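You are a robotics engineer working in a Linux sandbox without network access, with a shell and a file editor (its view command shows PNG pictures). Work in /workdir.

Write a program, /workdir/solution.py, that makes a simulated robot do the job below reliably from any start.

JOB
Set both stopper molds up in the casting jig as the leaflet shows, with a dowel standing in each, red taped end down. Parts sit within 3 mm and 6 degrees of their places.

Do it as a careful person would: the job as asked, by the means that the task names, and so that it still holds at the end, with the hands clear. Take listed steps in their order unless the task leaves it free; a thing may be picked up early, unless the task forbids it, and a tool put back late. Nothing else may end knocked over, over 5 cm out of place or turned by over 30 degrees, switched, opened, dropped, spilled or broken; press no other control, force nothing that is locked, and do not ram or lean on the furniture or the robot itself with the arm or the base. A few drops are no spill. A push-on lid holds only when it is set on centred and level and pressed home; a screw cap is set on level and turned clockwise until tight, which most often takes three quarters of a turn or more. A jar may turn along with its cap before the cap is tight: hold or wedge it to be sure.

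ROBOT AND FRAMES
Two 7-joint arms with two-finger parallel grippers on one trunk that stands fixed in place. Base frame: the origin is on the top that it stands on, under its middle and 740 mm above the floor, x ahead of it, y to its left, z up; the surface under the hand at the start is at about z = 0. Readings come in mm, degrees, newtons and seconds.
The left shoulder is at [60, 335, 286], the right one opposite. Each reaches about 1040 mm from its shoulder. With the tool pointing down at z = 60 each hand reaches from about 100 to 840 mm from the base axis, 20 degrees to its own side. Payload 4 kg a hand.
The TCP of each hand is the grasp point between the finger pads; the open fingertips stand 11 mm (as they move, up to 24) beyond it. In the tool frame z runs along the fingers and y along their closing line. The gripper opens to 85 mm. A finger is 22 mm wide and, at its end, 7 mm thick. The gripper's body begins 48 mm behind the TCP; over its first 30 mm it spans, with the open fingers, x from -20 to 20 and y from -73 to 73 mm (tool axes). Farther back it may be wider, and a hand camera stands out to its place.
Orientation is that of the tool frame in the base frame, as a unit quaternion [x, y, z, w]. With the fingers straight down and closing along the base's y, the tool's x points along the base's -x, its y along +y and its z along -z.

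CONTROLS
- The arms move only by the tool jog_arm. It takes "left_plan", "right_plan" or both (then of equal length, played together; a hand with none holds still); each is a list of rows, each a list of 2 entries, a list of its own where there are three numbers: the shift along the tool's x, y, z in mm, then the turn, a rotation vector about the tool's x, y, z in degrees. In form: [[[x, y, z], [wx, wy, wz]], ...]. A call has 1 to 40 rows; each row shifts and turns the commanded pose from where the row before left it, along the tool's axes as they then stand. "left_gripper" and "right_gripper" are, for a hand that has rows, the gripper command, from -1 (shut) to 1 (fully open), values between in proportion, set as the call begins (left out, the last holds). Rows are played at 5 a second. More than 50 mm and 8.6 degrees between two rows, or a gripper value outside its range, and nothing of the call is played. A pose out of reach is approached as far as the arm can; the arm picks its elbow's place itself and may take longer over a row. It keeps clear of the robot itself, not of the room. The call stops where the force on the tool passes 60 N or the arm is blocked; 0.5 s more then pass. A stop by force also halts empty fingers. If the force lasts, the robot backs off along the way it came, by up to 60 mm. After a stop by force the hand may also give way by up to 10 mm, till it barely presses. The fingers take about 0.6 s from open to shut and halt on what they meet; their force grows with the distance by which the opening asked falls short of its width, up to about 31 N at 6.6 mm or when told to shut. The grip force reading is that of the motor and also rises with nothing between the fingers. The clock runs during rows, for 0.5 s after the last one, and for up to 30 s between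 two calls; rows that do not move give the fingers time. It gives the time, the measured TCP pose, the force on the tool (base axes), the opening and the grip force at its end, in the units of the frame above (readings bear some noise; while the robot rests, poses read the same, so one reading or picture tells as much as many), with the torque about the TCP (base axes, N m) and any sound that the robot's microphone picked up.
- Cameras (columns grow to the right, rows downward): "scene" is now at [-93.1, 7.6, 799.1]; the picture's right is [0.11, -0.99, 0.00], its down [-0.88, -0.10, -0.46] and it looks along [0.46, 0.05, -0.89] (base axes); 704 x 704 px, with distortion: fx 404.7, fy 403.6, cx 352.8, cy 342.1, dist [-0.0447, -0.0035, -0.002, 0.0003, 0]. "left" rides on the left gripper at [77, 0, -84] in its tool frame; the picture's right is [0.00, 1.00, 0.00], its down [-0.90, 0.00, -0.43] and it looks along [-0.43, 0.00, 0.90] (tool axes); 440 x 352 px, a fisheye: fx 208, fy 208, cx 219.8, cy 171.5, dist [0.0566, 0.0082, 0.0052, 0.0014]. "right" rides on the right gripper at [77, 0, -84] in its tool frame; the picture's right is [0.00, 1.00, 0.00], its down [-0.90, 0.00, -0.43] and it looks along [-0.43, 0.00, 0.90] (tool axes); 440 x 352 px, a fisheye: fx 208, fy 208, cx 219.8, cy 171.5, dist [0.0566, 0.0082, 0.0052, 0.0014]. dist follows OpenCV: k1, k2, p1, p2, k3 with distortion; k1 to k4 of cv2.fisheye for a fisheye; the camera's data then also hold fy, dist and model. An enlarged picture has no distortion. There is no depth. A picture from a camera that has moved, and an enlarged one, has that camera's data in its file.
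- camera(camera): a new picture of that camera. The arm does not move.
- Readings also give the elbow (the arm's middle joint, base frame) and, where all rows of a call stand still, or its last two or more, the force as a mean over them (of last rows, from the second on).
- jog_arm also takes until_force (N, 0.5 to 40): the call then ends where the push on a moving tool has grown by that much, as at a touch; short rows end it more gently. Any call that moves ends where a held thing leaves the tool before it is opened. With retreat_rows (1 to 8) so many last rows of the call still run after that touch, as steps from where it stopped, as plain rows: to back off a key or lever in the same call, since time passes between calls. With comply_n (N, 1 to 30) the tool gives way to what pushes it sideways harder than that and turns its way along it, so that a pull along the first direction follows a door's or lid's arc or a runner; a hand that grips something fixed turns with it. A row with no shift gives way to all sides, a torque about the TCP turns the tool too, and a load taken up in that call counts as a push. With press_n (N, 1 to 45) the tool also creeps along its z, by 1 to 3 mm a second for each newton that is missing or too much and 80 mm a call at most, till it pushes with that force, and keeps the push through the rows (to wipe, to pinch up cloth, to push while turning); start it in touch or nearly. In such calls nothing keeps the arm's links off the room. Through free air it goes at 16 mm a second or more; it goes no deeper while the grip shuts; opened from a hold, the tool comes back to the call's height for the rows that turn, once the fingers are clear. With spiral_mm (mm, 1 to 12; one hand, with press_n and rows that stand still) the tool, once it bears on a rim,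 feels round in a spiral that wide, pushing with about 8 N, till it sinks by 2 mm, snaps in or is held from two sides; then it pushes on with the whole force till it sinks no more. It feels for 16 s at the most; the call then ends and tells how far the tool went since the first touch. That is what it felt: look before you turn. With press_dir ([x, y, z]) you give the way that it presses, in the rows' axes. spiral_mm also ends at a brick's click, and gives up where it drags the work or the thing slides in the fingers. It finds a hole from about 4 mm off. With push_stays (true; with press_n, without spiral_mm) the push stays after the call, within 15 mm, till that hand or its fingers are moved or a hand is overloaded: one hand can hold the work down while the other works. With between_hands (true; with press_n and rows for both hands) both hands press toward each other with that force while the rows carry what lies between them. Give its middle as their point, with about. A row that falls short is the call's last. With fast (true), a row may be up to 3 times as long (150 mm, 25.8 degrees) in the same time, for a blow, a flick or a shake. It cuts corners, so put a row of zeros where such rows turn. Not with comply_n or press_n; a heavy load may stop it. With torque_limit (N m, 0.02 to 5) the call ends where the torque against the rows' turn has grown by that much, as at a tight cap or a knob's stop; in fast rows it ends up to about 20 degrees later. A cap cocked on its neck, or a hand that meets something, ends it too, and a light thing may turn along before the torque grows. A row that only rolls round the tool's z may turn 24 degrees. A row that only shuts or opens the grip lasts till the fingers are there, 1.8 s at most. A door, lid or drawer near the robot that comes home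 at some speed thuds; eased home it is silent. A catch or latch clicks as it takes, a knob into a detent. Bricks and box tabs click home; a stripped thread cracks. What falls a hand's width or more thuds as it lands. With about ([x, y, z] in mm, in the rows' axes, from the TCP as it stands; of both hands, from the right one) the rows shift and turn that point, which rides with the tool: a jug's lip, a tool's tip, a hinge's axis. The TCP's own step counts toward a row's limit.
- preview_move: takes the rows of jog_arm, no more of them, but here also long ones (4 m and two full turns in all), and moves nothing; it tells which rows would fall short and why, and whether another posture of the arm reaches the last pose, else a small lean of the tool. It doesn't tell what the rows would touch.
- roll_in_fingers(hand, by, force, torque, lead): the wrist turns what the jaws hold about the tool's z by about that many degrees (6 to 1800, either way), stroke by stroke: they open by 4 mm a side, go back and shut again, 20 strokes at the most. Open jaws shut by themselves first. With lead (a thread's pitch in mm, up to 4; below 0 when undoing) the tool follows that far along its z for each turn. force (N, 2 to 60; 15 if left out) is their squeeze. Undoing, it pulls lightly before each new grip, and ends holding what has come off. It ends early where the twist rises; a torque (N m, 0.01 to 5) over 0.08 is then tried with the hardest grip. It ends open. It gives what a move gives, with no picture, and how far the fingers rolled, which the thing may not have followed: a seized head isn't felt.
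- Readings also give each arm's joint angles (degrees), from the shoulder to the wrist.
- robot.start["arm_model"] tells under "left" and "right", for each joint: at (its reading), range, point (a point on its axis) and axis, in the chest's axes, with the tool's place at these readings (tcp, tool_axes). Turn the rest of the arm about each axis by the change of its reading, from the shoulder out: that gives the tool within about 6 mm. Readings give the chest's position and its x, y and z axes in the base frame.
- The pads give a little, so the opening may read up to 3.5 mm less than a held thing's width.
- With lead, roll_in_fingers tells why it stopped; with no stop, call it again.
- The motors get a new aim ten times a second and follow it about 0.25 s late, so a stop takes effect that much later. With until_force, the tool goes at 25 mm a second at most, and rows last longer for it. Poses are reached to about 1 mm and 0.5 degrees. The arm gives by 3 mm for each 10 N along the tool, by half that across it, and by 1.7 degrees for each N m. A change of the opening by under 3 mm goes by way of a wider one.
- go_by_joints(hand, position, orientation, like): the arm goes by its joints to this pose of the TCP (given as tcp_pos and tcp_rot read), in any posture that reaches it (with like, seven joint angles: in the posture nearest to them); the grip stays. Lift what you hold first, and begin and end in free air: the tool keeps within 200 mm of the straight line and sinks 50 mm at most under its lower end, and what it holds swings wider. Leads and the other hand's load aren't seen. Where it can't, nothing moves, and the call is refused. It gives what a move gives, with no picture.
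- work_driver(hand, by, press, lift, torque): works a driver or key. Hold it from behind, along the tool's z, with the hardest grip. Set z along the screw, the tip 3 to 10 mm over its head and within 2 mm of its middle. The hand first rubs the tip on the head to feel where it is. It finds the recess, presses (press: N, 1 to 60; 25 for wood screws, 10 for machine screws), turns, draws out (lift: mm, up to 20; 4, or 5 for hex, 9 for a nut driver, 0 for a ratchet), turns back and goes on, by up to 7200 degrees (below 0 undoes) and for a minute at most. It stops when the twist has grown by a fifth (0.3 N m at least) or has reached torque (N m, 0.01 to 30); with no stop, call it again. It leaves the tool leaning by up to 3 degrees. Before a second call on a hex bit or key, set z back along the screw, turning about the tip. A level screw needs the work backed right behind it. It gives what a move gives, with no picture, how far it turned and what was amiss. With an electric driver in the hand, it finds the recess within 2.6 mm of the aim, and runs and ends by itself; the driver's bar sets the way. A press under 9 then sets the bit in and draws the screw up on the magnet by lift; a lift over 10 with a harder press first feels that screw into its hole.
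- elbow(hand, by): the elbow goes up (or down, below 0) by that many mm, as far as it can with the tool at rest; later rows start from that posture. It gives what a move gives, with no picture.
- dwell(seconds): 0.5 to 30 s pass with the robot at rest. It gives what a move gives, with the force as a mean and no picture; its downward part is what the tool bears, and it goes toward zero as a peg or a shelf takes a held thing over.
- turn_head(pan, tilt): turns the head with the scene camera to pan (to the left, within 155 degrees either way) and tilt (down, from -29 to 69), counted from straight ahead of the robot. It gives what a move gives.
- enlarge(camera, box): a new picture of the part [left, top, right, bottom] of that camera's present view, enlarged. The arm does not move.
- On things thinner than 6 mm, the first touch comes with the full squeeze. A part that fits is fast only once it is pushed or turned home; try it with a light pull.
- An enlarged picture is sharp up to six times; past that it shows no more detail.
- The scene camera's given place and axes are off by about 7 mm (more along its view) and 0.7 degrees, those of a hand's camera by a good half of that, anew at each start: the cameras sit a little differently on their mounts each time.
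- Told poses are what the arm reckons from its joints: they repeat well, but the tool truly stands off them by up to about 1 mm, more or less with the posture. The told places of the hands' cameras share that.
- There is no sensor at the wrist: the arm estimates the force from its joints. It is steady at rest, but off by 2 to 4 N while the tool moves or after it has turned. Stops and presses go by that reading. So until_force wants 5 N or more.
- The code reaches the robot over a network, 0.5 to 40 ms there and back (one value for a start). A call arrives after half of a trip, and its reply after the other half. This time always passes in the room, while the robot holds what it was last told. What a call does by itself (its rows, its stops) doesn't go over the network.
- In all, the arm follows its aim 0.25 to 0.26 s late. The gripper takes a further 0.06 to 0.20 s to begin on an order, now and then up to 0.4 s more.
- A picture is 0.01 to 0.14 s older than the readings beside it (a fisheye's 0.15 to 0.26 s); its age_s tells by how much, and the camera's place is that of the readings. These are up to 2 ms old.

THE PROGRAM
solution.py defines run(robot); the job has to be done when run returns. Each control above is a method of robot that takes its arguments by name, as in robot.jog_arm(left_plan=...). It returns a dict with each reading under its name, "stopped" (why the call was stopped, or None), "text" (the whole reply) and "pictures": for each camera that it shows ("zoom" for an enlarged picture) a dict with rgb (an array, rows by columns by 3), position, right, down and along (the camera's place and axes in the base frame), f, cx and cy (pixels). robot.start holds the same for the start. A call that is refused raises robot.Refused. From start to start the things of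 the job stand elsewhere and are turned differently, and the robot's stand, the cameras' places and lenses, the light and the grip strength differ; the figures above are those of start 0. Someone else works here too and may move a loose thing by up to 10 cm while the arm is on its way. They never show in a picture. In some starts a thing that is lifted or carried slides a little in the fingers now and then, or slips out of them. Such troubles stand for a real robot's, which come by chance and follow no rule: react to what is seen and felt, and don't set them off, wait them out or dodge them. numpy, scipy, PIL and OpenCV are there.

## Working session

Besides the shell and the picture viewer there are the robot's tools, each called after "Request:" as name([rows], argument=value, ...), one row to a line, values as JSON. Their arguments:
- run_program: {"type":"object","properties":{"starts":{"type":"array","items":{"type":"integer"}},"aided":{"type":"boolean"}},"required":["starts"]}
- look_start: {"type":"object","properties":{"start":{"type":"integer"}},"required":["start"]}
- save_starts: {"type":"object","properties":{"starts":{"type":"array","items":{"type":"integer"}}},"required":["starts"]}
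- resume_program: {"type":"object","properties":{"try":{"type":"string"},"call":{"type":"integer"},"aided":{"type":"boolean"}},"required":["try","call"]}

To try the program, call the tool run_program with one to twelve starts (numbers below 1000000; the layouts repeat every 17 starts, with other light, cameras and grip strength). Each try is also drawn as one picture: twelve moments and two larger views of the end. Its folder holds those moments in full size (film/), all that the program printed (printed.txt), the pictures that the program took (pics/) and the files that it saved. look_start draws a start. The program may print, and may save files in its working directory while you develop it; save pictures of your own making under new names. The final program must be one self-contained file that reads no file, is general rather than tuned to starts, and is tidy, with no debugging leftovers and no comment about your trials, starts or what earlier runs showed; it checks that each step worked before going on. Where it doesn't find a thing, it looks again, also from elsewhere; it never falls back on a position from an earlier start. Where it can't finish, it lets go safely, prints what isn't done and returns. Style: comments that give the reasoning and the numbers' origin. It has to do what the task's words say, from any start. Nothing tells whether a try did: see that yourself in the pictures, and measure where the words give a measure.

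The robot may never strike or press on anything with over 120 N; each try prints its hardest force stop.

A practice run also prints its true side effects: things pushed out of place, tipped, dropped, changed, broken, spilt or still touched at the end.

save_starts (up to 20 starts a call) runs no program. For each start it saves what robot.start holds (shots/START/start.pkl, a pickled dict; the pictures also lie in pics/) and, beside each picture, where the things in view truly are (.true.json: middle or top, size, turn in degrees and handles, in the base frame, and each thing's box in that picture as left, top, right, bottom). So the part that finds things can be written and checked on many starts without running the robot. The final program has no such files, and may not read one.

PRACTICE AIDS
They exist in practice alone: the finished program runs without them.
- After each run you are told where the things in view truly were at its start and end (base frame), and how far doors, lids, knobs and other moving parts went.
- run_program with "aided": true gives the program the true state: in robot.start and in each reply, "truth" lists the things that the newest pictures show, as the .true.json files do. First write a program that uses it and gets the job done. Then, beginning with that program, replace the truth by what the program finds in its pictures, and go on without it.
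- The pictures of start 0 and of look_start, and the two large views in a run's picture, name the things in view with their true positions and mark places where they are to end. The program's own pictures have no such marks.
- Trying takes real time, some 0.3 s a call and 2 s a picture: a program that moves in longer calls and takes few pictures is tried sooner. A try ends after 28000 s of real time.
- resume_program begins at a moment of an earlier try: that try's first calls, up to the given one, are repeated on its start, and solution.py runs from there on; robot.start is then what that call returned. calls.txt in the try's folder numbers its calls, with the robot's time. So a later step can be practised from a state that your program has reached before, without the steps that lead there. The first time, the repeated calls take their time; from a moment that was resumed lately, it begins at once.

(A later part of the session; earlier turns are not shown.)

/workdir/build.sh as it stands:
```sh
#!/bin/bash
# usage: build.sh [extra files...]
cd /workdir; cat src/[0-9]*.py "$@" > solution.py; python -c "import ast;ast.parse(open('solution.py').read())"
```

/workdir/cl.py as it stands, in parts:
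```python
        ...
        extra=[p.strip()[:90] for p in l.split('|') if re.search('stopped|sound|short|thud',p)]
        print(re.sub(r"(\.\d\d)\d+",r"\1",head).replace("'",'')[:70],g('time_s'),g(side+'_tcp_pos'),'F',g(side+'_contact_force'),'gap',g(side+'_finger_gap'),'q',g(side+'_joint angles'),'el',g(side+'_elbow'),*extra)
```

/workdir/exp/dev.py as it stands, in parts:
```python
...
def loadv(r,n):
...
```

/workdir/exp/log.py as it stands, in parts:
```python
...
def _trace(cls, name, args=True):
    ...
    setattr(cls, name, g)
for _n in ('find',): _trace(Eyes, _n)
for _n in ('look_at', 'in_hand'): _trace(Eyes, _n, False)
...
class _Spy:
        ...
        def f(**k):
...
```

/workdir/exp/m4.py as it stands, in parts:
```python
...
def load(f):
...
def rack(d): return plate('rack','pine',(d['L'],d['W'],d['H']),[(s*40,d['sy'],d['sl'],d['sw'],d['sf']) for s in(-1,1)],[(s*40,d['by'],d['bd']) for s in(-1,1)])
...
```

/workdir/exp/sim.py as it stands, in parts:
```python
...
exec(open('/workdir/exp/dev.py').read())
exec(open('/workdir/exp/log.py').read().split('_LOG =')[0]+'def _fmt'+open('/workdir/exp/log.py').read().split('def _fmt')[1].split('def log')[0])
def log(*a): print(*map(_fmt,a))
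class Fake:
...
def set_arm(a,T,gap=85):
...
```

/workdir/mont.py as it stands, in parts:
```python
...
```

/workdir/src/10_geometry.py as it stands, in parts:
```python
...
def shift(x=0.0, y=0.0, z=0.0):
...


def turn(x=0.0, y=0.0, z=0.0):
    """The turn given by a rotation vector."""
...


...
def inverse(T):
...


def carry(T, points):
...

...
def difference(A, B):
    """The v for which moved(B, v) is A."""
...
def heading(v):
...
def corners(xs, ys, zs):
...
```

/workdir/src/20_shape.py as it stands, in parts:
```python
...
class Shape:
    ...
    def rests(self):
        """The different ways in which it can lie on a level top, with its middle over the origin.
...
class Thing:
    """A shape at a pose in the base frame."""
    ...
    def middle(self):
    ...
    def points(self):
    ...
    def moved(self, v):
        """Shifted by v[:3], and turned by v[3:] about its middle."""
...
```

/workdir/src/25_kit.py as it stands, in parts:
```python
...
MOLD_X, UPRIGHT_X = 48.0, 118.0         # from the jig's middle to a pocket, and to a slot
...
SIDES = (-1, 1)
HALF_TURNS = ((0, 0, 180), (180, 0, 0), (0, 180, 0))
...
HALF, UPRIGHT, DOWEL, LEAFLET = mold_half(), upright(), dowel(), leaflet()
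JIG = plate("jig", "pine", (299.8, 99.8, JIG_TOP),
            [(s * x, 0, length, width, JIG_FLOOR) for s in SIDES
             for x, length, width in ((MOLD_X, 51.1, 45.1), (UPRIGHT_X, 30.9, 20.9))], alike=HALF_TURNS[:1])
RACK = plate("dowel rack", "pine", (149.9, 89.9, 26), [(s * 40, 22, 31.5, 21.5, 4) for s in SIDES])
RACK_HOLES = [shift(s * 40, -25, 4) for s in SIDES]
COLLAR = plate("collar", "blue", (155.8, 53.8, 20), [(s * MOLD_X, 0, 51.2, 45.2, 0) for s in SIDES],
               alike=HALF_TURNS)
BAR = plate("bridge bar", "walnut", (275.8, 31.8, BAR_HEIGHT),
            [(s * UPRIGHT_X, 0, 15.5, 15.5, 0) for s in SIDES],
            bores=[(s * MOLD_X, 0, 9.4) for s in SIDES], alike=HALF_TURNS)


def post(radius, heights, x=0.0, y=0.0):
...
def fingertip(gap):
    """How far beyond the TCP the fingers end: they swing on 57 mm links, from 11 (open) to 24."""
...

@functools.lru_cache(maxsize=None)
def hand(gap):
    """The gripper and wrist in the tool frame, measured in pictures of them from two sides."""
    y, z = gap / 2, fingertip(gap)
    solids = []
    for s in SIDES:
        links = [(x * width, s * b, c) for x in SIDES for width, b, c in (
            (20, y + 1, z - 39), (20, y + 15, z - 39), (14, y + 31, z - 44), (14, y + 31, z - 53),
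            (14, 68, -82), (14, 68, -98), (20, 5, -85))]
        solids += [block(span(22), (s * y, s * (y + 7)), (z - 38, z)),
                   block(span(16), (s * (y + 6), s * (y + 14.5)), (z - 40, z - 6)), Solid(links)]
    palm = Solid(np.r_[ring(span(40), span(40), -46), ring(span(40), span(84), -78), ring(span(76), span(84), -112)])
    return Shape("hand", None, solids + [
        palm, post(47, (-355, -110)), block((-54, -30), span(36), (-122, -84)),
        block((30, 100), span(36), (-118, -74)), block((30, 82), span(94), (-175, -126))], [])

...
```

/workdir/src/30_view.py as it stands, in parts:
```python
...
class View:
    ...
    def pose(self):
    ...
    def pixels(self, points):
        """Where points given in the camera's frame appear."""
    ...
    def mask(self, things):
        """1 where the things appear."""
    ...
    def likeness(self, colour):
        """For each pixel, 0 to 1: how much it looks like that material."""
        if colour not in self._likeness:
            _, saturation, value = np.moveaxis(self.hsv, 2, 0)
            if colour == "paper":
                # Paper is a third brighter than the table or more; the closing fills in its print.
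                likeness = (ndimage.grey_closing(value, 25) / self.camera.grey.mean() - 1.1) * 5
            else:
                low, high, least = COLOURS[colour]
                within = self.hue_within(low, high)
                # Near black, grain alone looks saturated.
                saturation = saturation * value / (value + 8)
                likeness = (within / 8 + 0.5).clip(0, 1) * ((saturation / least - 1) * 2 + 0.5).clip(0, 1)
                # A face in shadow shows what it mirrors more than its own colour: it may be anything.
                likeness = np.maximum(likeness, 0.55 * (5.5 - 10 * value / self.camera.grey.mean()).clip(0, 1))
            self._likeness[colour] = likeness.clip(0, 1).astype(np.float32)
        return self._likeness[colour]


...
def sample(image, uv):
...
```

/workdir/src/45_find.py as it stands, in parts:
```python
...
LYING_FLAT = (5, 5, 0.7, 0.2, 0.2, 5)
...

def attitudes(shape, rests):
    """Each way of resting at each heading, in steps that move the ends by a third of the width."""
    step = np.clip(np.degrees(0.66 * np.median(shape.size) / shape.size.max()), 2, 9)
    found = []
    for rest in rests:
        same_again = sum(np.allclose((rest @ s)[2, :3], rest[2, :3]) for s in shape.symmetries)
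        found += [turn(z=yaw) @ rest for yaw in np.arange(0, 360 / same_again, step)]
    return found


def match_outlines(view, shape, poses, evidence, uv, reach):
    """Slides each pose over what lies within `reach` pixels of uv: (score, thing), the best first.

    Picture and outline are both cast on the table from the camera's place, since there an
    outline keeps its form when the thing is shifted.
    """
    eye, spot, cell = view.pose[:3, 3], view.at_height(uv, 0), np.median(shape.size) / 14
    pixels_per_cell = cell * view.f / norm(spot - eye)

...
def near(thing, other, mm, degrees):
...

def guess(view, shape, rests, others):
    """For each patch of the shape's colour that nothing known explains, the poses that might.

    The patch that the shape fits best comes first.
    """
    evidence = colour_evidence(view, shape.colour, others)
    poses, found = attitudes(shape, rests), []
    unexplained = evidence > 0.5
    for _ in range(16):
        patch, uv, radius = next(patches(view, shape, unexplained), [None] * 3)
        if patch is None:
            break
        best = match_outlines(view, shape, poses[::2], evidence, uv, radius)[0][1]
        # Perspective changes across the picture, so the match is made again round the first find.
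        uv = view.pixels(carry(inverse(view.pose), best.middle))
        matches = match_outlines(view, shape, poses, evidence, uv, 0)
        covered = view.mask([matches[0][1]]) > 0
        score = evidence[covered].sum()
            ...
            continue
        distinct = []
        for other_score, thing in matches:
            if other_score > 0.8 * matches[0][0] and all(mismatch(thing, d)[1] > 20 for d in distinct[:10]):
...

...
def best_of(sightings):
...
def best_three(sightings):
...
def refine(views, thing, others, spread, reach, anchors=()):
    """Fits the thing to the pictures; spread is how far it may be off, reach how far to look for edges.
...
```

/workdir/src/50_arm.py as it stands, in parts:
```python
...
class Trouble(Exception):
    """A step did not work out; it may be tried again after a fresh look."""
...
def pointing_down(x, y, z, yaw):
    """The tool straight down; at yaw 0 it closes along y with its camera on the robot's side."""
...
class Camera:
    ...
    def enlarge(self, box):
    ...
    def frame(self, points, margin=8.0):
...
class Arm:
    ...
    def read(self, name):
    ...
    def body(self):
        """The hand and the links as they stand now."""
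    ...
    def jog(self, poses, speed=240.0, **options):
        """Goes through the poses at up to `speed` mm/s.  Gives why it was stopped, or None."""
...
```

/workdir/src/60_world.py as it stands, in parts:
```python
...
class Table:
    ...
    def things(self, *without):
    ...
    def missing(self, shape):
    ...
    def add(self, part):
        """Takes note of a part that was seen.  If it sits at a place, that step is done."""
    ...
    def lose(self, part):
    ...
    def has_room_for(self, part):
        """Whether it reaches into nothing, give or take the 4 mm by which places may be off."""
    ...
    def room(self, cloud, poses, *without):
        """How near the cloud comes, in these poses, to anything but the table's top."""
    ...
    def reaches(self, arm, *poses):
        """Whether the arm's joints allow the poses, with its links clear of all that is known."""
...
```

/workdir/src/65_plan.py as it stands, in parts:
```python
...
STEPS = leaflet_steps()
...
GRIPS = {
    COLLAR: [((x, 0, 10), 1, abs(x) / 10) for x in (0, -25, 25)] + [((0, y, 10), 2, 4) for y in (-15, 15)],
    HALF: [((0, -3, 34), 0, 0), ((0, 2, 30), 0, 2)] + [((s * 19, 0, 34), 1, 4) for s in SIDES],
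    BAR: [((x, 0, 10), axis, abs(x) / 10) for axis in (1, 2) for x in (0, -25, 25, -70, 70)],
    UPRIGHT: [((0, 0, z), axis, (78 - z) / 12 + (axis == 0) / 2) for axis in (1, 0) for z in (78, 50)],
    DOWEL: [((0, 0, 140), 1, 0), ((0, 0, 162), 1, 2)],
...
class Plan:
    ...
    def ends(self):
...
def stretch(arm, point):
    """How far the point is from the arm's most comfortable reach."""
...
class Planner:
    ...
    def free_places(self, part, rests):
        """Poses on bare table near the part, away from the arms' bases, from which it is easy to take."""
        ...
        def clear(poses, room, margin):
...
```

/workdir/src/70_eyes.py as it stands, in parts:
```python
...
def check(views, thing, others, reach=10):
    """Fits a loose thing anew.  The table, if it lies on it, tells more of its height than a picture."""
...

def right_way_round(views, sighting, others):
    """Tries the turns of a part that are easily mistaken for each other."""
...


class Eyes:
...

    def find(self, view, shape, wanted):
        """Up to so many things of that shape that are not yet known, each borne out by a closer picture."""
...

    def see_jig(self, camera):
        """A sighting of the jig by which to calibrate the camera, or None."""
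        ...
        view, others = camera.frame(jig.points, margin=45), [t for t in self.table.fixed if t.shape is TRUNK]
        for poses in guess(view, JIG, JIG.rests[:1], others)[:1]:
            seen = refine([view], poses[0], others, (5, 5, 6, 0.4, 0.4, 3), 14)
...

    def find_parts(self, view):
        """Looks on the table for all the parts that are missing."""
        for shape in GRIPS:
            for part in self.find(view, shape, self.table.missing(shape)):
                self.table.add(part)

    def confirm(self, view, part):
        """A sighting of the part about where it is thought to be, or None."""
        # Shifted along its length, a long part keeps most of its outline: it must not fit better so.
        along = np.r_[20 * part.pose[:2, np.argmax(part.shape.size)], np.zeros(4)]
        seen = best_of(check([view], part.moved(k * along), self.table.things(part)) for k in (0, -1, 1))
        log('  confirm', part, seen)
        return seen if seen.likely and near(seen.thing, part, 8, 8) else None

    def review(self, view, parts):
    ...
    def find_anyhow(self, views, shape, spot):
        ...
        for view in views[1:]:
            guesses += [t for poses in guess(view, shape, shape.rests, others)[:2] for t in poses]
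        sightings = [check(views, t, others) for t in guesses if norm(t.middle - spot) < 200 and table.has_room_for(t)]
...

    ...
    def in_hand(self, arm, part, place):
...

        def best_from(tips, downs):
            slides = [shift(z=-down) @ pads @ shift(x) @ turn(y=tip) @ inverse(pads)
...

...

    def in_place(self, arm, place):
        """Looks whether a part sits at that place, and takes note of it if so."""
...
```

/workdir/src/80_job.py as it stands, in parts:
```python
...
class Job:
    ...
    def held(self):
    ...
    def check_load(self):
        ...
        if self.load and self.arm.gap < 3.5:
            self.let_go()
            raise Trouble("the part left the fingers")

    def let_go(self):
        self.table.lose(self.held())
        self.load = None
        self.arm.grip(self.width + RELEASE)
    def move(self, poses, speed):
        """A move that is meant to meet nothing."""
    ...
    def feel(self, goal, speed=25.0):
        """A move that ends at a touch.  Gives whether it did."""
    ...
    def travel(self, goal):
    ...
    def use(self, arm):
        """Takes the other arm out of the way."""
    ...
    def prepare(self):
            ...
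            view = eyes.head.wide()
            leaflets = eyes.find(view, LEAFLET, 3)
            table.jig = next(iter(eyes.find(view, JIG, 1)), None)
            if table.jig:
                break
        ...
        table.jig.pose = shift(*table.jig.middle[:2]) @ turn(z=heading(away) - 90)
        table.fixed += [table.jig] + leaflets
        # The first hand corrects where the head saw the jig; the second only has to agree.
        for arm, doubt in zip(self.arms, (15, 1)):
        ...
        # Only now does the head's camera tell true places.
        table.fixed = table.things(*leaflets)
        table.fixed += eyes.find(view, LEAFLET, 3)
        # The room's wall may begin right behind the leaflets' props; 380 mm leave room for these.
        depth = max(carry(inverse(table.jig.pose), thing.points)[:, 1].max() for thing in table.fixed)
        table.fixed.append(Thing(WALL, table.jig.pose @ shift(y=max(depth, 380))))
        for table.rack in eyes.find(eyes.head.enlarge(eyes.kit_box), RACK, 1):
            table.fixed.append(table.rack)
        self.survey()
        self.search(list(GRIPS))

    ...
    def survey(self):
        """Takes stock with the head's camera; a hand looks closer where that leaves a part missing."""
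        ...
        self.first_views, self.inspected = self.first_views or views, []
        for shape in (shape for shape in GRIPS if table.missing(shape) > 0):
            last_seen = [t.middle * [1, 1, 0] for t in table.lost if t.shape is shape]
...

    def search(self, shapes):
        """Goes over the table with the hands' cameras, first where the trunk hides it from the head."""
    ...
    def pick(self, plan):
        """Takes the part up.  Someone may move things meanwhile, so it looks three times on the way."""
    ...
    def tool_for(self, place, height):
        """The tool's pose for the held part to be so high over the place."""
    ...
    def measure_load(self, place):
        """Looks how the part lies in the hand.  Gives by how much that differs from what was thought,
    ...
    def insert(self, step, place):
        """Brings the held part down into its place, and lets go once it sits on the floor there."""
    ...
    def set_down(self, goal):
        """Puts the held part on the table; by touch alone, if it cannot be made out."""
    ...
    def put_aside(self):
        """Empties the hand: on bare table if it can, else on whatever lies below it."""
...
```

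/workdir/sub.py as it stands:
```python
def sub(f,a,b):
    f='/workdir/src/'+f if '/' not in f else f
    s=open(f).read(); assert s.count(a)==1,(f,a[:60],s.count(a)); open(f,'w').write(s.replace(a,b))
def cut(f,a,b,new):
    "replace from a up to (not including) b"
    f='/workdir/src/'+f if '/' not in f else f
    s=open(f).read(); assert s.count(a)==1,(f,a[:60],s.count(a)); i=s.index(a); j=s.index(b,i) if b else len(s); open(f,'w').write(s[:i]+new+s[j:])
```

View /tmp/a.png

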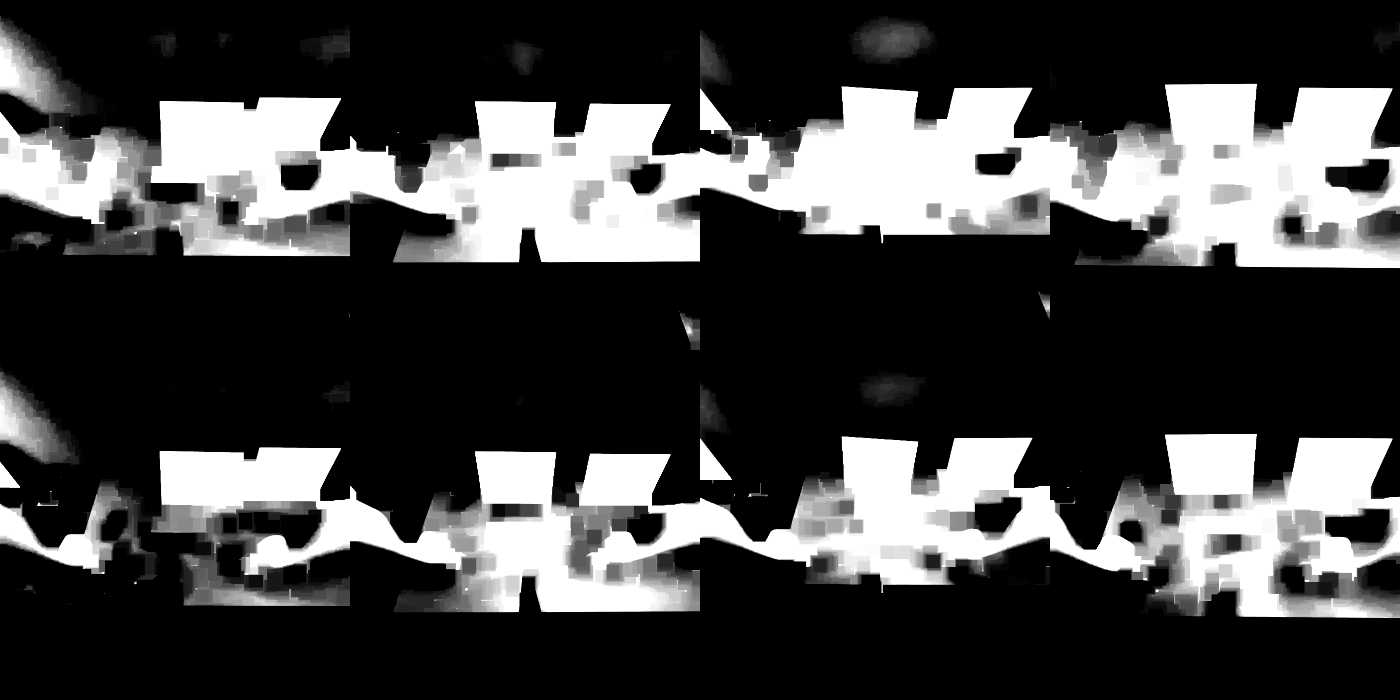

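```bash
cd /workdir; cat > exp/t_leaf0.py <<'E'
exec(open('/workdir/exp/dev.py').read())
import os
def wide_views():
    for d in sorted(glob.glob('/workdir/runs/0*_start*')):
        ns=sorted(int(f.split('/v')[-1][:-4]) for f in glob.glob(d+'/v*.pkl'))
        if len(ns)<14: continue
        r=os.path.basename(d)
        try: vs=[loadv(r,n) for n in ns[:24]]
        except Exception as e: continue
        v=vs[0]
        if v.camera.name!='scene' or v.f>450: continue
        sc=[x for x in vs if x.camera.name=='scene']
        v.camera.grey=sc[1].camera.grey; v.later=sc[-1].camera.correction
        st=int(r.split('start')[1])
        th=json.load(open(f'/workdir/shots/{st%17}/pics/000_scene.true.json'))['things']
        v.L=[Thing(LEAFLET,shift(*t['centre'][:2])@turn(z=t['yaw'])@shift(y=-96)) for t in th if t['name']=='leaflet'][0]
        yield r,st,v
E
cat > /tmp/t1.py <<'E'
exec(open('/workdir/exp/t_leaf0.py').read())
for r,st,v in wide_views():
    h,s,val=np.moveaxis(v.hsv,2,0);g=v.camera.grey.mean();m=val*(1-s)/g
    c=ndimage.grey_closing(ndimage.grey_opening(m,3),25)
    L=cv2.erode(v.mask([v.L]),np.ones((15,15)))>0
    tb=carry(inverse(v.pose),corners(range(-50,420,8),range(-230,230,8),[0]));t=sample(c,v.pixels(tb)[None])[0]
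    print(r,'grey %.0f'%g,'paper',np.percentile(c[L],[5,50,95]),'table',np.percentile(t,[50,90,99]))
E
python /tmp/t1.py
```

```text
009_start2 grey 98 paper [1.43 1.5  1.53] table [1.04 1.09 1.13]
010_start2 grey 98 paper [1.44 1.5  1.53] table [1.04 1.09 1.13]
011_start0 grey 92 paper [1.44 1.53 1.57] table [1.02 1.08 1.15]
011_start1 grey 91 paper [1.49 1.58 1.62] table [1.04 1.09 1.14]
011_start3 grey 101 paper [1.46 1.52 1.6 ] table [1.05 1.13 1.18]
011_start4 grey 95 paper [1.48 1.53 1.56] table [1.03 1.07 1.11]
011_start5 grey 91 paper [1.42 1.55 1.59] table [1.05 1.12 1.15]
011_start6 grey 100 paper [1.43 1.48 1.54] table [1.05 1.12 1.14]
012_start6 grey 100 paper [1.43 1.47 1.54] table [1.05 1.11 1.14]
013_start0 grey 91 paper [1.44 1.53 1.57] table [1.02 1.08 1.15]
013_start4 grey 96 paper [1.48 1.53 1.56] table [1.03 1.07 1.11]
013_start6 grey 100 paper [1.43 1.48 1.54] table [1.05 1.12 1.14]
021_start15 grey 101 paper [1.45 1.55 1.59] table [1.03 1.1  1.14]
021_start5 grey 93 paper [1.44 1.54 1.57] table [1.05 1.16 1.18]
021_start7 grey 95 paper [1.43 1.48 1.54] table [1.03 1.11 1.14]
021_start8 grey 100 paper [1.45 1.51 1.57] table [1.01 1.07 1.1 ]
021_start9 grey 110 paper [1.43 1.51 1.57] table [1.07 1.15 1.18]
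022_start10 grey 117 paper [1.36 1.42 1.44] table [1.02 1.09 1.11]
022_start11 grey 102 paper [1.34 1.41 1.48] table [1.03 1.13 1.14]
022_start5 grey 93 paper [1.45 1.53 1.57] table [1.05 1.16 1.18]
022_start8 grey 100 paper [1.45 1.51 1.57] table [1.01 1.07 1.1 ]
023_start12 grey 105 paper [1.37 1.45 1.48] table [1.05 1.1  1.16]
023_start13 grey 97 paper [1.37 1.43 1.48] table [1.03 1.11 1.14]
023_start16 grey 105 paper [1.38 1.43 1.49] table [1.02 1.1  1.12]
023_start22 grey 103 paper [1.43 1.48 1.51] table [1.06 1.16 1.19]
023_start25 grey 87 paper [1.47 1.53 1.6 ] table [0.99 1.05 1.07]
```

```bash
cd /workdir; cat > /tmp/ed.py <<'E'
import sys; sys.path.insert(0,'/workdir')
from sub import *
sub('30_view.py','''                # Paper is a third brighter than the table or more; the closing fills in its print.
                likeness = (ndimage.grey_closing(value, 25) / self.camera.grey.mean() - 1.1) * 5
''','''                # Paper is a third whiter than the table or more, and a light spot on the table a fifth.
                # The opening takes out specks, and the closing fills in the print.
                white = ndimage.grey_closing(ndimage.grey_opening(value * (1 - saturation), 3), 25)
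                likeness = (white / self.camera.grey.mean() - 1.2) * 10
''')
cut('45_find.py','def attitudes(','def match_outlines','''@functools.lru_cache(maxsize=None)
def attitudes(shape):
    """Each way of resting at each heading, in steps that move the ends by a third of the width.

    Only a part may have fallen over, and a leaflet faces the robot.
    """
    step = np.clip(np.degrees(0.66 * np.median(shape.size) / shape.size.max()), 2, 9)
    found = []
    for rest in shape.rests if shape in PARTS else shape.rests[:1]:
        same_again = sum(np.allclose((rest @ s)[2, :3], rest[2, :3]) for s in shape.symmetries)
        found += [turn(z=yaw) @ rest for yaw in np.arange(0, 360 / same_again, step)]
    return [T for T in found if shape is not LEAFLET or T[0, 1] > 0.5]


''')
sub('45_find.py','def guess(view, shape, rests, others):','def guess(view, shape, others):')
sub('45_find.py','attitudes(shape, rests), []','attitudes(shape), []')
sub('45_find.py','''        distinct = []
        for other_score''','''        distinct = [matches[0][1]]
        for other_score''')
sub('25_kit.py','''            bores=[(s * MOLD_X, 0, 9.4) for s in SIDES], alike=HALF_TURNS)
''','''            bores=[(s * MOLD_X, 0, 9.4) for s in SIDES], alike=HALF_TURNS)
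PARTS = [COLLAR, HALF, BAR, UPRIGHT, DOWEL]
''')
cut('70_eyes.py','    def find(self','    def see_jig','''    def candidates(self, view, shape, most):
        """For the patches most like that shape within the arms' reach: a closer picture, and the best fit in it."""
        spread, reach = ((20, 20, 0.1, 0.1, 0.1, 10), 40) if shape is LEAFLET else (LYING_FLAT, 10)
        for poses in guess(view, shape, self.table.things())[:most]:
            if norm(poses[0].middle[:2]) < 1050:
                close = [view.camera.frame(poses[0].points, margin=reach + 10)]
                yield close, best_of(refine(close, t, self.table.things(), spread, reach) for t in poses)

    def find_fixtures(self, view, shape, wanted):
        """Takes note of up to so many things of that shape, which stay where they are, and gives them."""
        table, found = self.table, []
        for close, seen in self.candidates(view, shape, wanted + 2):
            # On so large a thing the camera's own error shows, so the judging allows for it.
            judged = refine(close, seen.thing, table.things(), (5, 5, 10, 0.7, 0.7, 1), 12)
            log('  candidate', seen, judged)
            if judged.good and table.has_room_for(seen.thing):
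                table.fixed.append(seen.thing)
                found.append(seen.thing)
            if len(found) == wanted:
                break
        return found

''')
sub('70_eyes.py','guess(view, JIG, JIG.rests[:1], others)','guess(view, JIG, others)')
sub('70_eyes.py','guess(view, shape, shape.rests, others)[:2]','guess(view, shape, others)[:2]')
cut('70_eyes.py','    def find_parts(self','    def confirm','''    def find_parts(self, view):
        """Looks on the table for all the parts that are missing."""
        table = self.table
        for shape in (shape for shape in PARTS if table.missing(shape) > 0):
            for close, seen in self.candidates(view, shape, table.missing(shape) + 2):
                if seen.likely and seen.evidence > 30:
                    seen = right_way_round(close, check(close, seen.thing, table.things(), 4), table.things())
                    if seen.sure and table.has_room_for(seen.thing):
                        table.add(seen.thing)
                log('  candidate', seen)
                if not table.missing(shape):
                    break

''')
sub('80_job.py','''            leaflets = eyes.find(view, LEAFLET, 3)
            table.jig = next(iter(eyes.find(view, JIG, 1)), None)
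''','''            eyes.find_fixtures(view, LEAFLET, 3)
            table.jig = next(iter(eyes.find_fixtures(view, JIG, 1)), None)
''')
sub('80_job.py','''        table.fixed += [table.jig] + leaflets
''','')
sub('80_job.py','''        table.fixed = table.things(*leaflets)
        table.fixed += eyes.find(view, LEAFLET, 3)
''','''        table.fixed = [thing for thing in table.fixed if thing.shape is not LEAFLET]
        eyes.find_fixtures(view, LEAFLET, 3)
''')
sub('80_job.py','''        for table.rack in eyes.find(eyes.head.enlarge(eyes.kit_box), RACK, 1):
            table.fixed.append(table.rack)
''','''        table.rack = next(iter(eyes.find_fixtures(eyes.head.enlarge(eyes.kit_box), RACK, 1)), None)
''')
sub('80_job.py','self.search(list(GRIPS))','self.search(PARTS)')
sub('80_job.py','(shape for shape in GRIPS if table.missing','(shape for shape in PARTS if table.missing')
sub('exp/log.py',"for _n in ('find',): _trace(Eyes, _n)","for _n in ('find_fixtures',): _trace(Eyes, _n)")
E
python /tmp/ed.py; grep -n "GRIPS" src/*.py | cut -c1-120
cat > /tmp/t1.py <<'E'
exec(open('/workdir/exp/t_leaf0.py').read())
exec(open('/workdir/exp/sim.py').read())
L=[]
def log(*a): L.append(a)
for r,st,v in wide_views():
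    out=[]
    for corr in (np.eye(4),v.later):
        job=Job(Fake(st))
        for a in job.arms: set_arm(a,a.rest)
        v.robot=[t for a in job.arms for t in a.body()]
        v.camera.correction=corr;v.camera.frame=lambda *a,**k:v;L.clear()
        f=job.eyes.find_fixtures(v,LEAFLET,3)
        out.append(f"{len(f)} err {min([norm(x.middle-v.L.middle) for x in f]+[999]):.0f} "+' '.join(f"({a[1].thing.middle[0]:.0f},{a[1].thing.middle[1]:.0f} q{a[1].quality:.2f}/{a[2].quality:.2f} f{a[2].filled:.2f})" for a in L))
    print(r,' | '.join(out))
E
python /tmp/t1.py
```

```text
src/65_plan.py:35:GRIPS = {
src/65_plan.py:56:    for point, axis, cost in GRIPS[shape]:
009_start2 2 err 14 (613,-66 q0.98/0.98 f1.00) (609,-663 q0.97/0.97 f0.88) | 2 err 15 (616,-67 q0.98/0.99 f1.00) (611,-664 q0.93/0.99 f0.89)
010_start2 2 err 14 (613,-67 q0.98/0.98 f1.00) (608,-662 q0.97/0.99 f0.89) | 2 err 16 (616,-67 q0.98/0.98 f1.00) (611,-665 q0.91/0.99 f0.89)
011_start0 2 err 16 (620,-13 q0.99/0.99 f1.00) (616,-647 q0.77/0.78 f0.90) | 2 err 17 (621,-13 q0.99/0.99 f1.00) (619,-648 q0.77/0.98 f0.90)
011_start1 2 err 18 (556,-76 q0.98/0.99 f0.99) (540,-651 q0.89/0.98 f0.89) | 2 err 5 (572,-61 q1.00/0.99 f0.99) (564,-646 q0.96/0.98 f0.89)
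011_start3 2 err 18 (595,37 q0.91/1.00 f1.00) (626,-654 q0.93/0.92 f0.90) | 2 err 10 (584,34 q1.00/1.00 f1.00) (613,-644 q0.82/0.97 f0.89)
011_start4 2 err 13 (606,-7 q0.99/0.99 f1.00) (601,-656 q0.99/0.99 f0.89) | 2 err 9 (610,-7 q0.99/0.99 f1.00) (603,-657 q0.96/0.99 f0.89)
011_start5 2 err 8 (520,50 q1.00/1.00 f0.99) (504,-553 q0.87/0.90 f0.88) | 2 err 3 (520,58 q1.00/1.00 f0.99) (511,-548 q0.87/0.90 f0.88)
011_start6 2 err 27 (605,78 q1.00/1.00 f1.00) (598,-599 q0.97/0.96 f0.84) | 2 err 27 (603,78 q1.00/1.00 f1.00) (608,-621 q0.77/0.97 f0.89)
012_start6 2 err 27 (605,78 q1.00/1.00 f1.00) (598,-599 q0.96/0.96 f0.84) | 2 err 4 (608,51 q1.00/1.00 f1.00) (606,-641 q1.00/1.00 f0.86)
013_start0 2 err 16 (620,-13 q0.98/0.99 f1.00) (617,-647 q0.83/0.78 f0.90) | 2 err 3 (609,-20 q0.98/0.99 f1.00) (608,-654 q0.78/0.97 f0.89)
013_start4 2 err 13 (606,-7 q0.99/0.99 f1.00) (601,-656 q0.98/0.96 f0.88) | 2 err 4 (621,0 q0.98/0.99 f1.00) (611,-649 q0.96/0.97 f0.88)
013_start6 2 err 27 (605,78 q1.00/1.00 f1.00) (598,-600 q0.96/0.99 f0.86) | 2 err 4 (608,52 q1.00/1.00 f1.00) (607,-641 q0.99/0.99 f0.86)
021_start15 2 err 11 (561,-189 q1.00/1.00 f1.00) (619,-764 q0.98/0.98 f0.88) | 2 err 3 (556,-181 q1.00/1.00 f1.00) (609,-755 q0.93/0.93 f0.88)
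021_start5 2 err 8 (520,50 q1.00/1.00 f0.99) (503,-549 q0.99/0.99 f0.86) | 2 err 3 (520,56 q1.00/1.00 f0.99) (505,-543 q0.99/0.99 f0.86)
021_start7 2 err 32 (653,6 q0.92/0.96 f1.00) (632,-655 q0.86/0.91 f0.90) | 2 err 6 (627,6 q1.00/1.00 f1.00) (614,-649 q1.00/1.00 f0.90)
021_start8 2 err 10 (524,-121 q1.00/1.00 f1.00) (563,-628 q0.99/0.99 f0.91) | 2 err 3 (524,-130 q1.00/1.00 f1.00) (558,-641 q0.99/0.99 f0.91)
021_start9 2 err 6 (564,-2 q1.00/1.00 f1.00) (551,-597 q0.96/1.00 f0.90) | 2 err 4 (574,1 q1.00/1.00 f1.00) (560,-599 q0.99/1.00 f0.90)
022_start10 2 err 3 (609,15 q1.00/0.99 f0.99) (602,-632 q0.99/0.99 f0.85) | 2 err 4 (613,13 q0.99/0.99 f0.99) (610,-649 q0.98/1.00 f0.89)
022_start11 2 err 46 (652,118 q0.84/0.89 f1.00) (643,-571 q0.95/0.95 f0.93) | 2 err 5 (613,106 q1.00/1.00 f0.99) (612,-549 q0.99/1.00 f0.91)
022_start5 2 err 8 (519,50 q1.00/1.00 f1.00) (503,-549 q0.99/0.99 f0.86) | 2 err 3 (520,57 q1.00/1.00 f1.00) (506,-542 q0.99/0.99 f0.86)
022_start8 2 err 10 (524,-121 q1.00/1.00 f1.00) (563,-628 q0.99/0.99 f0.91) | 2 err 3 (524,-129 q1.00/1.00 f1.00) (559,-640 q0.99/0.99 f0.91)
023_start12 2 err 16 (544,41 q1.00/1.00 f0.99) (545,-571 q0.97/0.97 f0.85) | 2 err 4 (559,32 q1.00/1.00 f1.00) (562,-597 q0.98/0.97 f0.89)
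023_start13 2 err 33 (636,-22 q0.90/0.94 f1.00) (644,-673 q0.90/0.94 f0.91) | 2 err 4 (608,-15 q1.00/1.00 f0.99) (608,-652 q0.98/0.98 f0.89)
023_start16 2 err 7 (606,27 q1.00/1.00 f0.99) (610,-650 q0.99/0.98 f0.89) | 2 err 4 (612,35 q1.00/1.00 f0.99) (610,-649 q0.97/0.98 f0.90)
023_start22 2 err 0 (518,57 q1.00/1.00 f1.00) (502,-541 q0.99/0.99 f0.87) | 2 err 3 (520,59 q1.00/1.00 f1.00) (507,-538 q0.99/0.99 f0.86)
023_start25 2 err 6 (546,-639 q0.98/0.98 f0.99) (516,-127 q1.00/1.00 f1.00) | 2 err 2 (522,-131 q1.00/1.00 f1.00) (555,-642 q0.98/0.98 f0.99)
```

```bash
cd /workdir; cat > /tmp/ed.py <<'E'
import sys; sys.path.insert(0,'/workdir')
from sub import *
sub('70_eyes.py','''                close = [view.camera.frame(poses[0].points, margin=reach + 10)]
''','''                close = [view if shape is LEAFLET else view.camera.frame(poses[0].points, margin=20)]
''')
sub('70_eyes.py','a closer picture, and the best fit in it','a close picture, and the best fit in it')
E
python /tmp/ed.py; grep -n "bridge bar" runs/023_start13/log.txt | grep -i "in_hand\|choose\|look_at\|in place" | cut -c1-190
```

```text
220:551s #373 choose -> [Plan(right <bridge bar [108.5 -73.6 10.68] yaw 87.4 up [-0 0 1]> tcp [108.5 -73.6 26.8] lean 0/0 cam 87/-90 w 32 gc 0.0 open 52 cost 2.6) True] (0.4)
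223:558s #380 look_at -> <bridge bar [109.4 -75.4 10.16] yaw 87.2 up [-0 -0 1]> q0.98 f0.99 e168 (0.1)
224:563s #383 look_at -> <bridge bar [109.2 -75.2 10.59] yaw 87.3 up [0 0 1]> q1.00 f1.00 e101 (0.1)
226:576s #391 in_hand -> <bridge bar [335.4 -30.7 187.6] yaw -91.1 up [-0 0.01 1]> q0.91 f0.98 e296 (17.3)
229:595s #396 in_hand -> <bridge bar [334.7 -27.2 188.6] yaw -90.8 up [0 0 1]> q0.91 f0.99 e286 (17.7)
231:616s #400 in_hand -> <bridge bar [335.1 -31.9 149.3] yaw -90.8 up [0 0 1]> q0.86 f0.99 e272 (17.0)
234:636s #405 in_hand -> <bridge bar [315.1 -29.6 188.8] yaw -90.9 up [0 0 1]> q0.84 f0.98 e268 (17.2)
237:655s #410 in_hand -> <bridge bar [355.0 -29.0 189.0] yaw -90.4 up [0 0 1]> q0.86 f0.98 e291 (17.2)
240:674s #415 in_hand -> <bridge bar [335.4 -32.5 187.7] yaw -90.7 up [0 0 1]> q0.86 f0.98 e314 (14.4)
246:698s #420 in_hand -> <bridge bar [209.4 -6.46 51.7] yaw 90.1 up [0 -0.01 1]> q0.73 f0.99 e291 (15.2)
257:727s #437 choose -> [Plan(left <bridge bar [210.1 -89.5 10.54] yaw 89.7 up [-0 -0 1]> tcp [210.0 -89.5 26.7] lean 0/0 cam -90/90 w 32 gc 0.0 open 52 cost 0.6) True] (0.1)
260:741s #444 look_at -> <bridge bar [210.3 -89.7 10.57] yaw 89.6 up [-0 0 1]> q1.00 f1.00 e169 (0.2)
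261:746s #447 look_at -> <bridge bar [210.4 -89.2 10.51] yaw 89.7 up [-0 -0 1]> q0.99 f1.00 e109 (0.2)
263:757s #454 in_hand -> <bridge bar [335.5 -19.08 187.6] yaw -90.3 up [0 0.01 1]> q0.99 f1.00 e390 (2.8)
265:763s #458 in_hand -> <bridge bar [334.8 -19.31 148.4] yaw -90.1 up [0 -0 1]> q0.98 f1.00 e393 (2.7)
269:775s #466 in place? <bridge bar [335.3 -20.5 120.8] yaw -90.2 up [-0 0.01 1]> q1.00 f1.00 e449 [0.82 0.33]
```

```bash
cd /workdir; cat > /tmp/ed.py <<'E'
import sys; sys.path.insert(0,'/workdir')
from sub import *
sub('70_eyes.py','''def right_way_round(views''','''def lengthwise(thing, *shifts):
    """The thing shifted along its length: a long part keeps most of its outline so."""
    return [thing.moved(np.r_[mm * thing.pose[:3, np.argmax(thing.shape.size)], 0, 0, 0]) for mm in shifts]


def right_way_round(views''')
sub('70_eyes.py','''        # Shifted along its length, a long part keeps most of its outline: it must not fit better so.
        along = np.r_[20 * part.pose[:2, np.argmax(part.shape.size)], np.zeros(4)]
        seen = best_of(check([view], part.moved(k * along), self.table.things(part)) for k in (0, -1, 1))
''','''        rivals = [t for t in lengthwise(part, -20, 20) if abs((t.middle - part.middle)[2]) < 10]
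        seen = best_of(check([view], t, self.table.things(part)) for t in [part] + rivals)
''')
cut('70_eyes.py','        def best_from(tips','    def in_place','''        def fit(thing):
            return refine(views, thing, others, (2, 2, 2, 1.5, 1.5, 1.5), 4, anchors)

        def best_from(tips, downs):
            slides = [shift(z=-down) @ pads @ shift(x) @ turn(y=tip) @ inverse(pads)
                      for down in downs for x in (0, -8, 8) for tip in tips]
            rough = [refine(views[:1], Thing(part.shape, S @ part.pose), others + anchors, (3, 3, 3, 2, 2, 2), 7)
                     for S in slides]
            best = best_of(fit(s.thing) for s in best_three(rough))
            # The hand's own view may not show the part's ends.
            return best_of([best] + [fit(t) for t in lengthwise(best.thing, -16, -8, 8, 16)])

        seen = best_of([fit(part), best_from((0, -7, 7), (0, -8, 8, 16))])
        if not (seen.sure and near(seen.thing, part, 4, 4)):
            seen = best_of([seen, best_from(range(-63, 64, 9), (0, 11, 22, 33, 44))])
        return seen

''')
sub('80_job.py','''            self.let_go()
            raise Trouble("the part left the fingers")

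    def let_go(self):
        self.table.lose(self.held())
''','''            self.let_go(fall=self.held().points[:, 2].min())
            raise Trouble("the part left the fingers")

    def let_go(self, fall=0.0):
        self.table.lose(self.held().moved([0, 0, -fall, 0, 0, 0]))
''')
E
python /tmp/ed.py
cat > exp/drag1.py <<'E'


def _work(self):
    table = self.table
    def tip(part, yaw, along=0):
        P = carry(part.pose, part.shape.cloud); top = P[:, 2].max()
        return pointing_down(*part.middle[:2], top + fingertip(0), yaw)
    def drag(part, way, press, yaw):
        arm = min(self.arms, key=lambda a: stretch(a, part.middle)); self.use(arm); arm.opening = 0
        T = min((tip(part, yaw + k) for k in (0, 180)), key=lambda T: not table.reaches(arm, T))
        self.travel(shift(z=30) @ T)
        a = self.feel(shift(z=-5) @ T); z = arm.tcp[2, 3] - T[2, 3]
        s = arm.jog([shift(*way) @ arm.aim], 25, press_n=press); arm.aim = arm.tcp
        log('DRAG', part, way, press, a, z, s, difference(arm.tcp, T), arm.read('contact_force'))
        self.move([shift(z=60) @ arm.aim], 60)
        m = part.middle; table.lose(part); self.survey()
        new = min((t for t in table.loose if t.shape is part.shape), key=lambda t: norm(t.middle - m))
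        log('DRAGGED', new, new.middle - m); return new
    def free_way(part, axis, d=35):
        ways = [s * d * part.pose[:3, axis] * [1, 1, 0] for s in SIDES] if axis is not None else [carry(turn(z=a), [d, 0, 0]) for a in range(0, 360, 45)]
        return max(ways, key=lambda w: table.room(part.shape.cloud, [shift(*w * k) @ part.pose for k in (.5, 1, 1.5)], part))
    def lay(shape):
        for part in [t for t in table.loose if t.shape is shape]:
            rests = [r for r in shape.rests if abs(r[2, 2]) < .1][:1]
            plan = self.planner.plan(part, self.planner.free_places(part, rests), 15, self.arm); log('LAY', plan)
            if plan:
                self.pick(plan); self.set_down(plan.goal); self.survey()
                return min((t for t in table.loose if t.shape is shape), key=lambda t: t.middle[2])
    bar = [t for t in table.loose if t.shape is BAR][0]
    bar = drag(bar, free_way(bar, 1), 8, heading(bar.pose[:3, 0]))
    bar = drag(bar, free_way(bar, 0), 4, heading(bar.pose[:3, 0]))
    d = lay(DOWEL)
    d = drag(d, free_way(d, 2), 6, heading(d.pose[:3, 2]))
    w = 20 * np.cross(d.pose[:3, 2], [0, 0, 1])
    d = drag(d, w, 6, heading(w))
    step = STEPS[-1]; goals = [table.rack.pose @ h @ s for h in RACK_HOLES for s in DOWEL.symmetries if table.has_room_for(Thing(DOWEL, table.rack.pose @ h))]
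    plan = self.planner.plan(d, goals, 30, self.arm); log('BACK', plan)
    self.pick(plan); place = Thing(DOWEL, plan.goal); self.travel(self.tool_for(place, 60)); self.measure_load(place); self.put_aside()
Job.work = _work
E
./build.sh exp/drag1.py exp/log.py
```

```text
(no output)
```

Request:
run_program(starts=[1,10], aided=true)

```text
start 1: the program ran to its end; ended at 125 s after 80 calls; force stops 0; side effects: none; picture: runs/024_start1/film.png
truly, at the start (base frame, mm): mold half middle [98.0, 52.0, 23.0], turned -43.0 degrees; mold half middle [379.0, 146.0, 23.0], turned 118.0 degrees; mold half middle [270.0, 172.0, 23.0], turned 162.0 degrees; mold half middle [432.0, -63.0, 23.0], turned 59.0 degrees; mold collar middle [443.0, 236.0, 10.0], turned 1.0 degrees; upright middle [118.0, -79.0, 62.0], turned -22.0 degrees; taped dowel middle [300.0, -235.0, 89.0], turned -90.0 degrees; upright middle [382.0, -136.0, 62.0], turned 148.0 degrees; taped dowel middle [300.0, -315.0, 89.0], turned -90.0 degrees; bridge bar middle [171.0, 21.0, 10.0], turned -92.0 degrees; brass post middle [342.0, -440.0, 93.0], turned -90.0 degrees; leaflet middle [567.0, -64.0, 133.0], turned -90.0 degrees; long stem middle [342.0, -480.0, 55.0], turned -90.0 degrees; short stem middle [298.0, -460.0, 35.0], turned -90.0 degrees; long stem middle [342.0, -520.0, 55.0], turned -90.0 degrees; brass post middle [342.0, -560.0, 93.0], turned -90.0 degrees
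truly, at the end (base frame, mm): mold half middle [98.0, 52.0, 23.0], turned -43.0 degrees; mold half middle [379.0, 146.0, 23.0], turned 118.0 degrees; mold half middle [270.0, 172.0, 23.0], turned 162.0 degrees; mold half middle [432.0, -63.0, 23.0], turned 59.0 degrees; mold collar middle [443.0, 236.0, 10.0], turned 1.0 degrees; upright middle [118.0, -79.0, 62.0], turned -22.0 degrees; taped dowel middle [300.0, -235.0, 89.0], turned -90.0 degrees; upright middle [382.0, -136.0, 62.0], turned 148.0 degrees; taped dowel middle [300.0, -315.0, 89.0], turned -90.0 degrees; bridge bar middle [199.0, 51.0, 10.0], turned -83.0 degrees; raindrop middle [193.0, -674.0, 18.0], turned -90.0 degrees; walnut base middle [285.0, -760.0, 13.0], turned -90.0 degrees; red scrap tray middle [280.0, 730.0, 13.0], turned -90.0 degrees; raindrop middle [193.0, -618.0, 18.0], turned -90.0 degrees; amber pane middle [365.0, 928.0, 56.0], turned 0.0 degrees; brass post middle [342.0, -560.0, 93.0], turned -90.0 degrees
EXC   ~~~~~~~~^^^^^^
  File "solution.py", line 2216, in free_way
    ways = [s * d * part.pose[:3, axis] * [1, 1, 0] for s in SIDES] if axis is not None else [carry(turn(z=a), [d, 0, 0]) for a in range(0, 360, 45)]
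                    ^^^^^^^^^
AttributeError: 'NoneType' object has no attribute 'pose'

start 10: the program ran to its end; ended at 151 s after 91 calls; force stops 0; side effects: none; picture: runs/024_start10/film.png
truly, at the start (base frame, mm): mold half middle [212.0, 358.0, 23.0], turned 47.0 degrees; mold half middle [251.0, 269.0, 23.0], turned -120.0 degrees; mold half middle [399.0, 117.0, 23.0], turned 85.0 degrees; mold half middle [75.0, 82.0, 23.0], turned 3.0 degrees; mold collar middle [391.0, 267.0, 10.0], turned -178.0 degrees; upright middle [440.0, -64.0, 62.0], turned 159.0 degrees; taped dowel middle [350.0, -235.0, 89.0], turned -90.0 degrees; upright middle [147.0, 4.0, 62.0], turned 70.0 degrees; taped dowel middle [350.0, -315.0, 89.0], turned -90.0 degrees; bridge bar middle [238.0, -51.0, 10.0], turned -91.0 degrees; leaflet middle [608.0, 12.0, 133.0], turned -90.0 degrees; brass post middle [392.0, -440.0, 93.0], turned -90.0 degrees; long stem middle [392.0, -480.0, 55.0], turned -90.0 degrees; short stem middle [348.0, -460.0, 35.0], turned -90.0 degrees; short stem middle [348.0, -500.0, 35.0], turned -90.0 degrees; long stem middle [392.0, -520.0, 55.0], turned -90.0 degrees
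truly, at the end (base frame, mm): mold half middle [212.0, 358.0, 23.0], turned 47.0 degrees; mold half middle [251.0, 269.0, 23.0], turned -120.0 degrees; mold half middle [399.0, 117.0, 23.0], turned 85.0 degrees; mold half middle [75.0, 82.0, 23.0], turned 3.0 degrees; mold collar middle [391.0, 267.0, 10.0], turned -178.0 degrees; upright middle [440.0, -64.0, 62.0], turned 159.0 degrees; taped dowel middle [350.0, -235.0, 89.0], turned -90.0 degrees; upright middle [147.0, 4.0, 62.0], turned 70.0 degrees; taped dowel middle [350.0, -315.0, 89.0], turned -90.0 degrees; bridge bar middle [206.0, -20.0, 10.0], turned -85.0 degrees; raindrop middle [243.0, -674.0, 18.0], turned -90.0 degrees; walnut base middle [335.0, -760.0, 13.0], turned -90.0 degrees; raindrop middle [243.0, -618.0, 18.0], turned -90.0 degrees; lantern roof middle [415.0, 980.0, 138.0], turned -90.0 degrees; red scrap tray middle [330.0, 730.0, 13.0], turned -90.0 degrees; thumb nut middle [467.0, 928.0, 131.0], turned -90.0 degrees
EXC   ~~~~~~~~^^^^^^
  File "solution.py", line 2216, in free_way
    ways = [s * d * part.pose[:3, axis] * [1, 1, 0] for s in SIDES] if axis is not None else [carry(turn(z=a), [d, 0, 0]) for a in range(0, 360, 45)]
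                    ^^^^^^^^^
AttributeError: 'NoneType' object has no attribute 'pose'
```

```bash
cd /workdir; for s in 1 10; do grep "DRAG\|LAY\|fixtures\|candidate <jig\|candidate <dowel rack" runs/024_start$s/log.txt | cut -c1-250; done
```

```text
15s #9 find_fixtures pic9 leaflet 3 -> [<leaflet [556.0 -76.1 131.4] yaw -89.4 up [-0 0 1]> <leaflet [541.3 -644.8 131.4] yaw -89.8 up [-0 0 1]>] (0.4)
15s #10   candidate <jig [278.0 -31.4 6.97] yaw 89.8 up [0 0.01 1]> q0.88 f0.98 e418 <jig [281.4 -32.4 -0.32] yaw 89.6 up [-0 0.01 1]> q1.00 f0.98 e507
15s #10 find_fixtures pic9 jig 1 -> [<jig [278.0 -31.4 6.97] yaw 89.8 up [0 0.01 1]>] (0.4)
71s #43 find_fixtures pic9 leaflet 3 -> [<leaflet [572.4 -63.1 131.4] yaw -89.7 up [0 -0 1]> <leaflet [559.7 -647.4 131.4] yaw -88.9 up [-0 -0 1]>] (0.3)
71s #45   candidate <dowel rack [325.4 -275.0 12.24] yaw -90.0 up [0 -0 1]> q0.96 f0.96 e304 <dowel rack [325.7 -275.1 11.7] yaw -90.0 up [0 -0 1]> q0.96 f0.96 e303
71s #45 find_fixtures pic44 dowel rack 1 -> [<dowel rack [325.4 -275.0 12.24] yaw -90.0 up [0 -0 1]>] (0.5)
91s #62 DRAG <bridge bar [171.2 21.2 11.15] yaw 88.4 up [0 0 1]> [35.0 -0.95 -0] 8 True -1.13 None [35.3 0.41 -1.13 0.08 -0.08 0.27] [-3.9 0.8 7.5]
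101s #69 DRAGGED <bridge bar [202.3 22.3 10.6] yaw 96.8 up [0 -0 1]> [31.1 1.15 -0.55]
114s #73 DRAG <bridge bar [202.3 22.3 10.6] yaw 96.8 up [0 -0 1]> [-4.17 34.8 0] 4 True -0.41 None [-3.46 35.3 -0.61 0.17 -0.15 0.21] [0 0.2 5.7]
123s #80 DRAGGED <bridge bar [199.3 51.3 10.57] yaw 97.2 up [0 -0 1]> [-2.98 29.0 -0.03]
123s #80 LAY None
123s #80 LAY None
15s #9 find_fixtures pic9 leaflet 3 -> [<leaflet [608.7 14.97 131.4] yaw -90.2 up [-0 0 1]> <leaflet [606.9 -641.5 131.4] yaw -87.6 up [-0 0 1]>] (0.5)
15s #10   candidate <jig [336.2 -17.88 6.59] yaw 90.0 up [0 -0 1]> q1.00 f0.99 e510 <jig [337.4 -17.94 4.44] yaw 90.0 up [0 -0 1]> q1.00 f0.99 e511
15s #10 find_fixtures pic9 jig 1 -> [<jig [336.2 -17.88 6.59] yaw 90.0 up [0 -0 1]>] (0.3)
69s #43 find_fixtures pic9 leaflet 3 -> [<leaflet [613.1 14.08 131.4] yaw -89.9 up [-0 -0 1]> <leaflet [611.2 -647.9 131.4] yaw -88.8 up [-0 -0 1]>] (0.3)
69s #45   candidate <dowel rack [375.6 -275.2 12.14] yaw -89.8 up [0 0 1]> q0.96 f0.96 e296 <dowel rack [376.1 -275.4 11.34] yaw -89.9 up [0 0 1]> q0.96 f0.96 e297
69s #45 find_fixtures pic44 dowel rack 1 -> [<dowel rack [375.6 -275.2 12.14] yaw -89.8 up [0 0 1]>] (0.4)
118s #73 DRAG <bridge bar [237.1 -50.7 10.64] yaw 89.3 up [-0 -0 1]> [-35.0 0.45 -0] 8 True -0.34 None [-32.4 -0.92 -0.24 -0.16 -0.32 -0.07] [2.8 1.1 9.3]
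127s #80 DRAGGED <bridge bar [208.1 -51.4 10.69] yaw 95.5 up [-0 -0 1]> [-29.0 -0.67 0.06]
141s #84 DRAG <bridge bar [208.1 -51.4 10.69] yaw 95.5 up [-0 -0 1]> [-3.37 34.8 -0] 4 True -0.65 None [-2.42 33.6 -0.55 -0.08 -0.08 0.16] [-1.4 -3.6 3.2]
150s #91 DRAGGED <bridge bar [205.6 -20.3 10.53] yaw 95.5 up [-0 -0 1]> [-2.52 31.0 -0.16]
150s #91 LAY None
150s #91 LAY None
```

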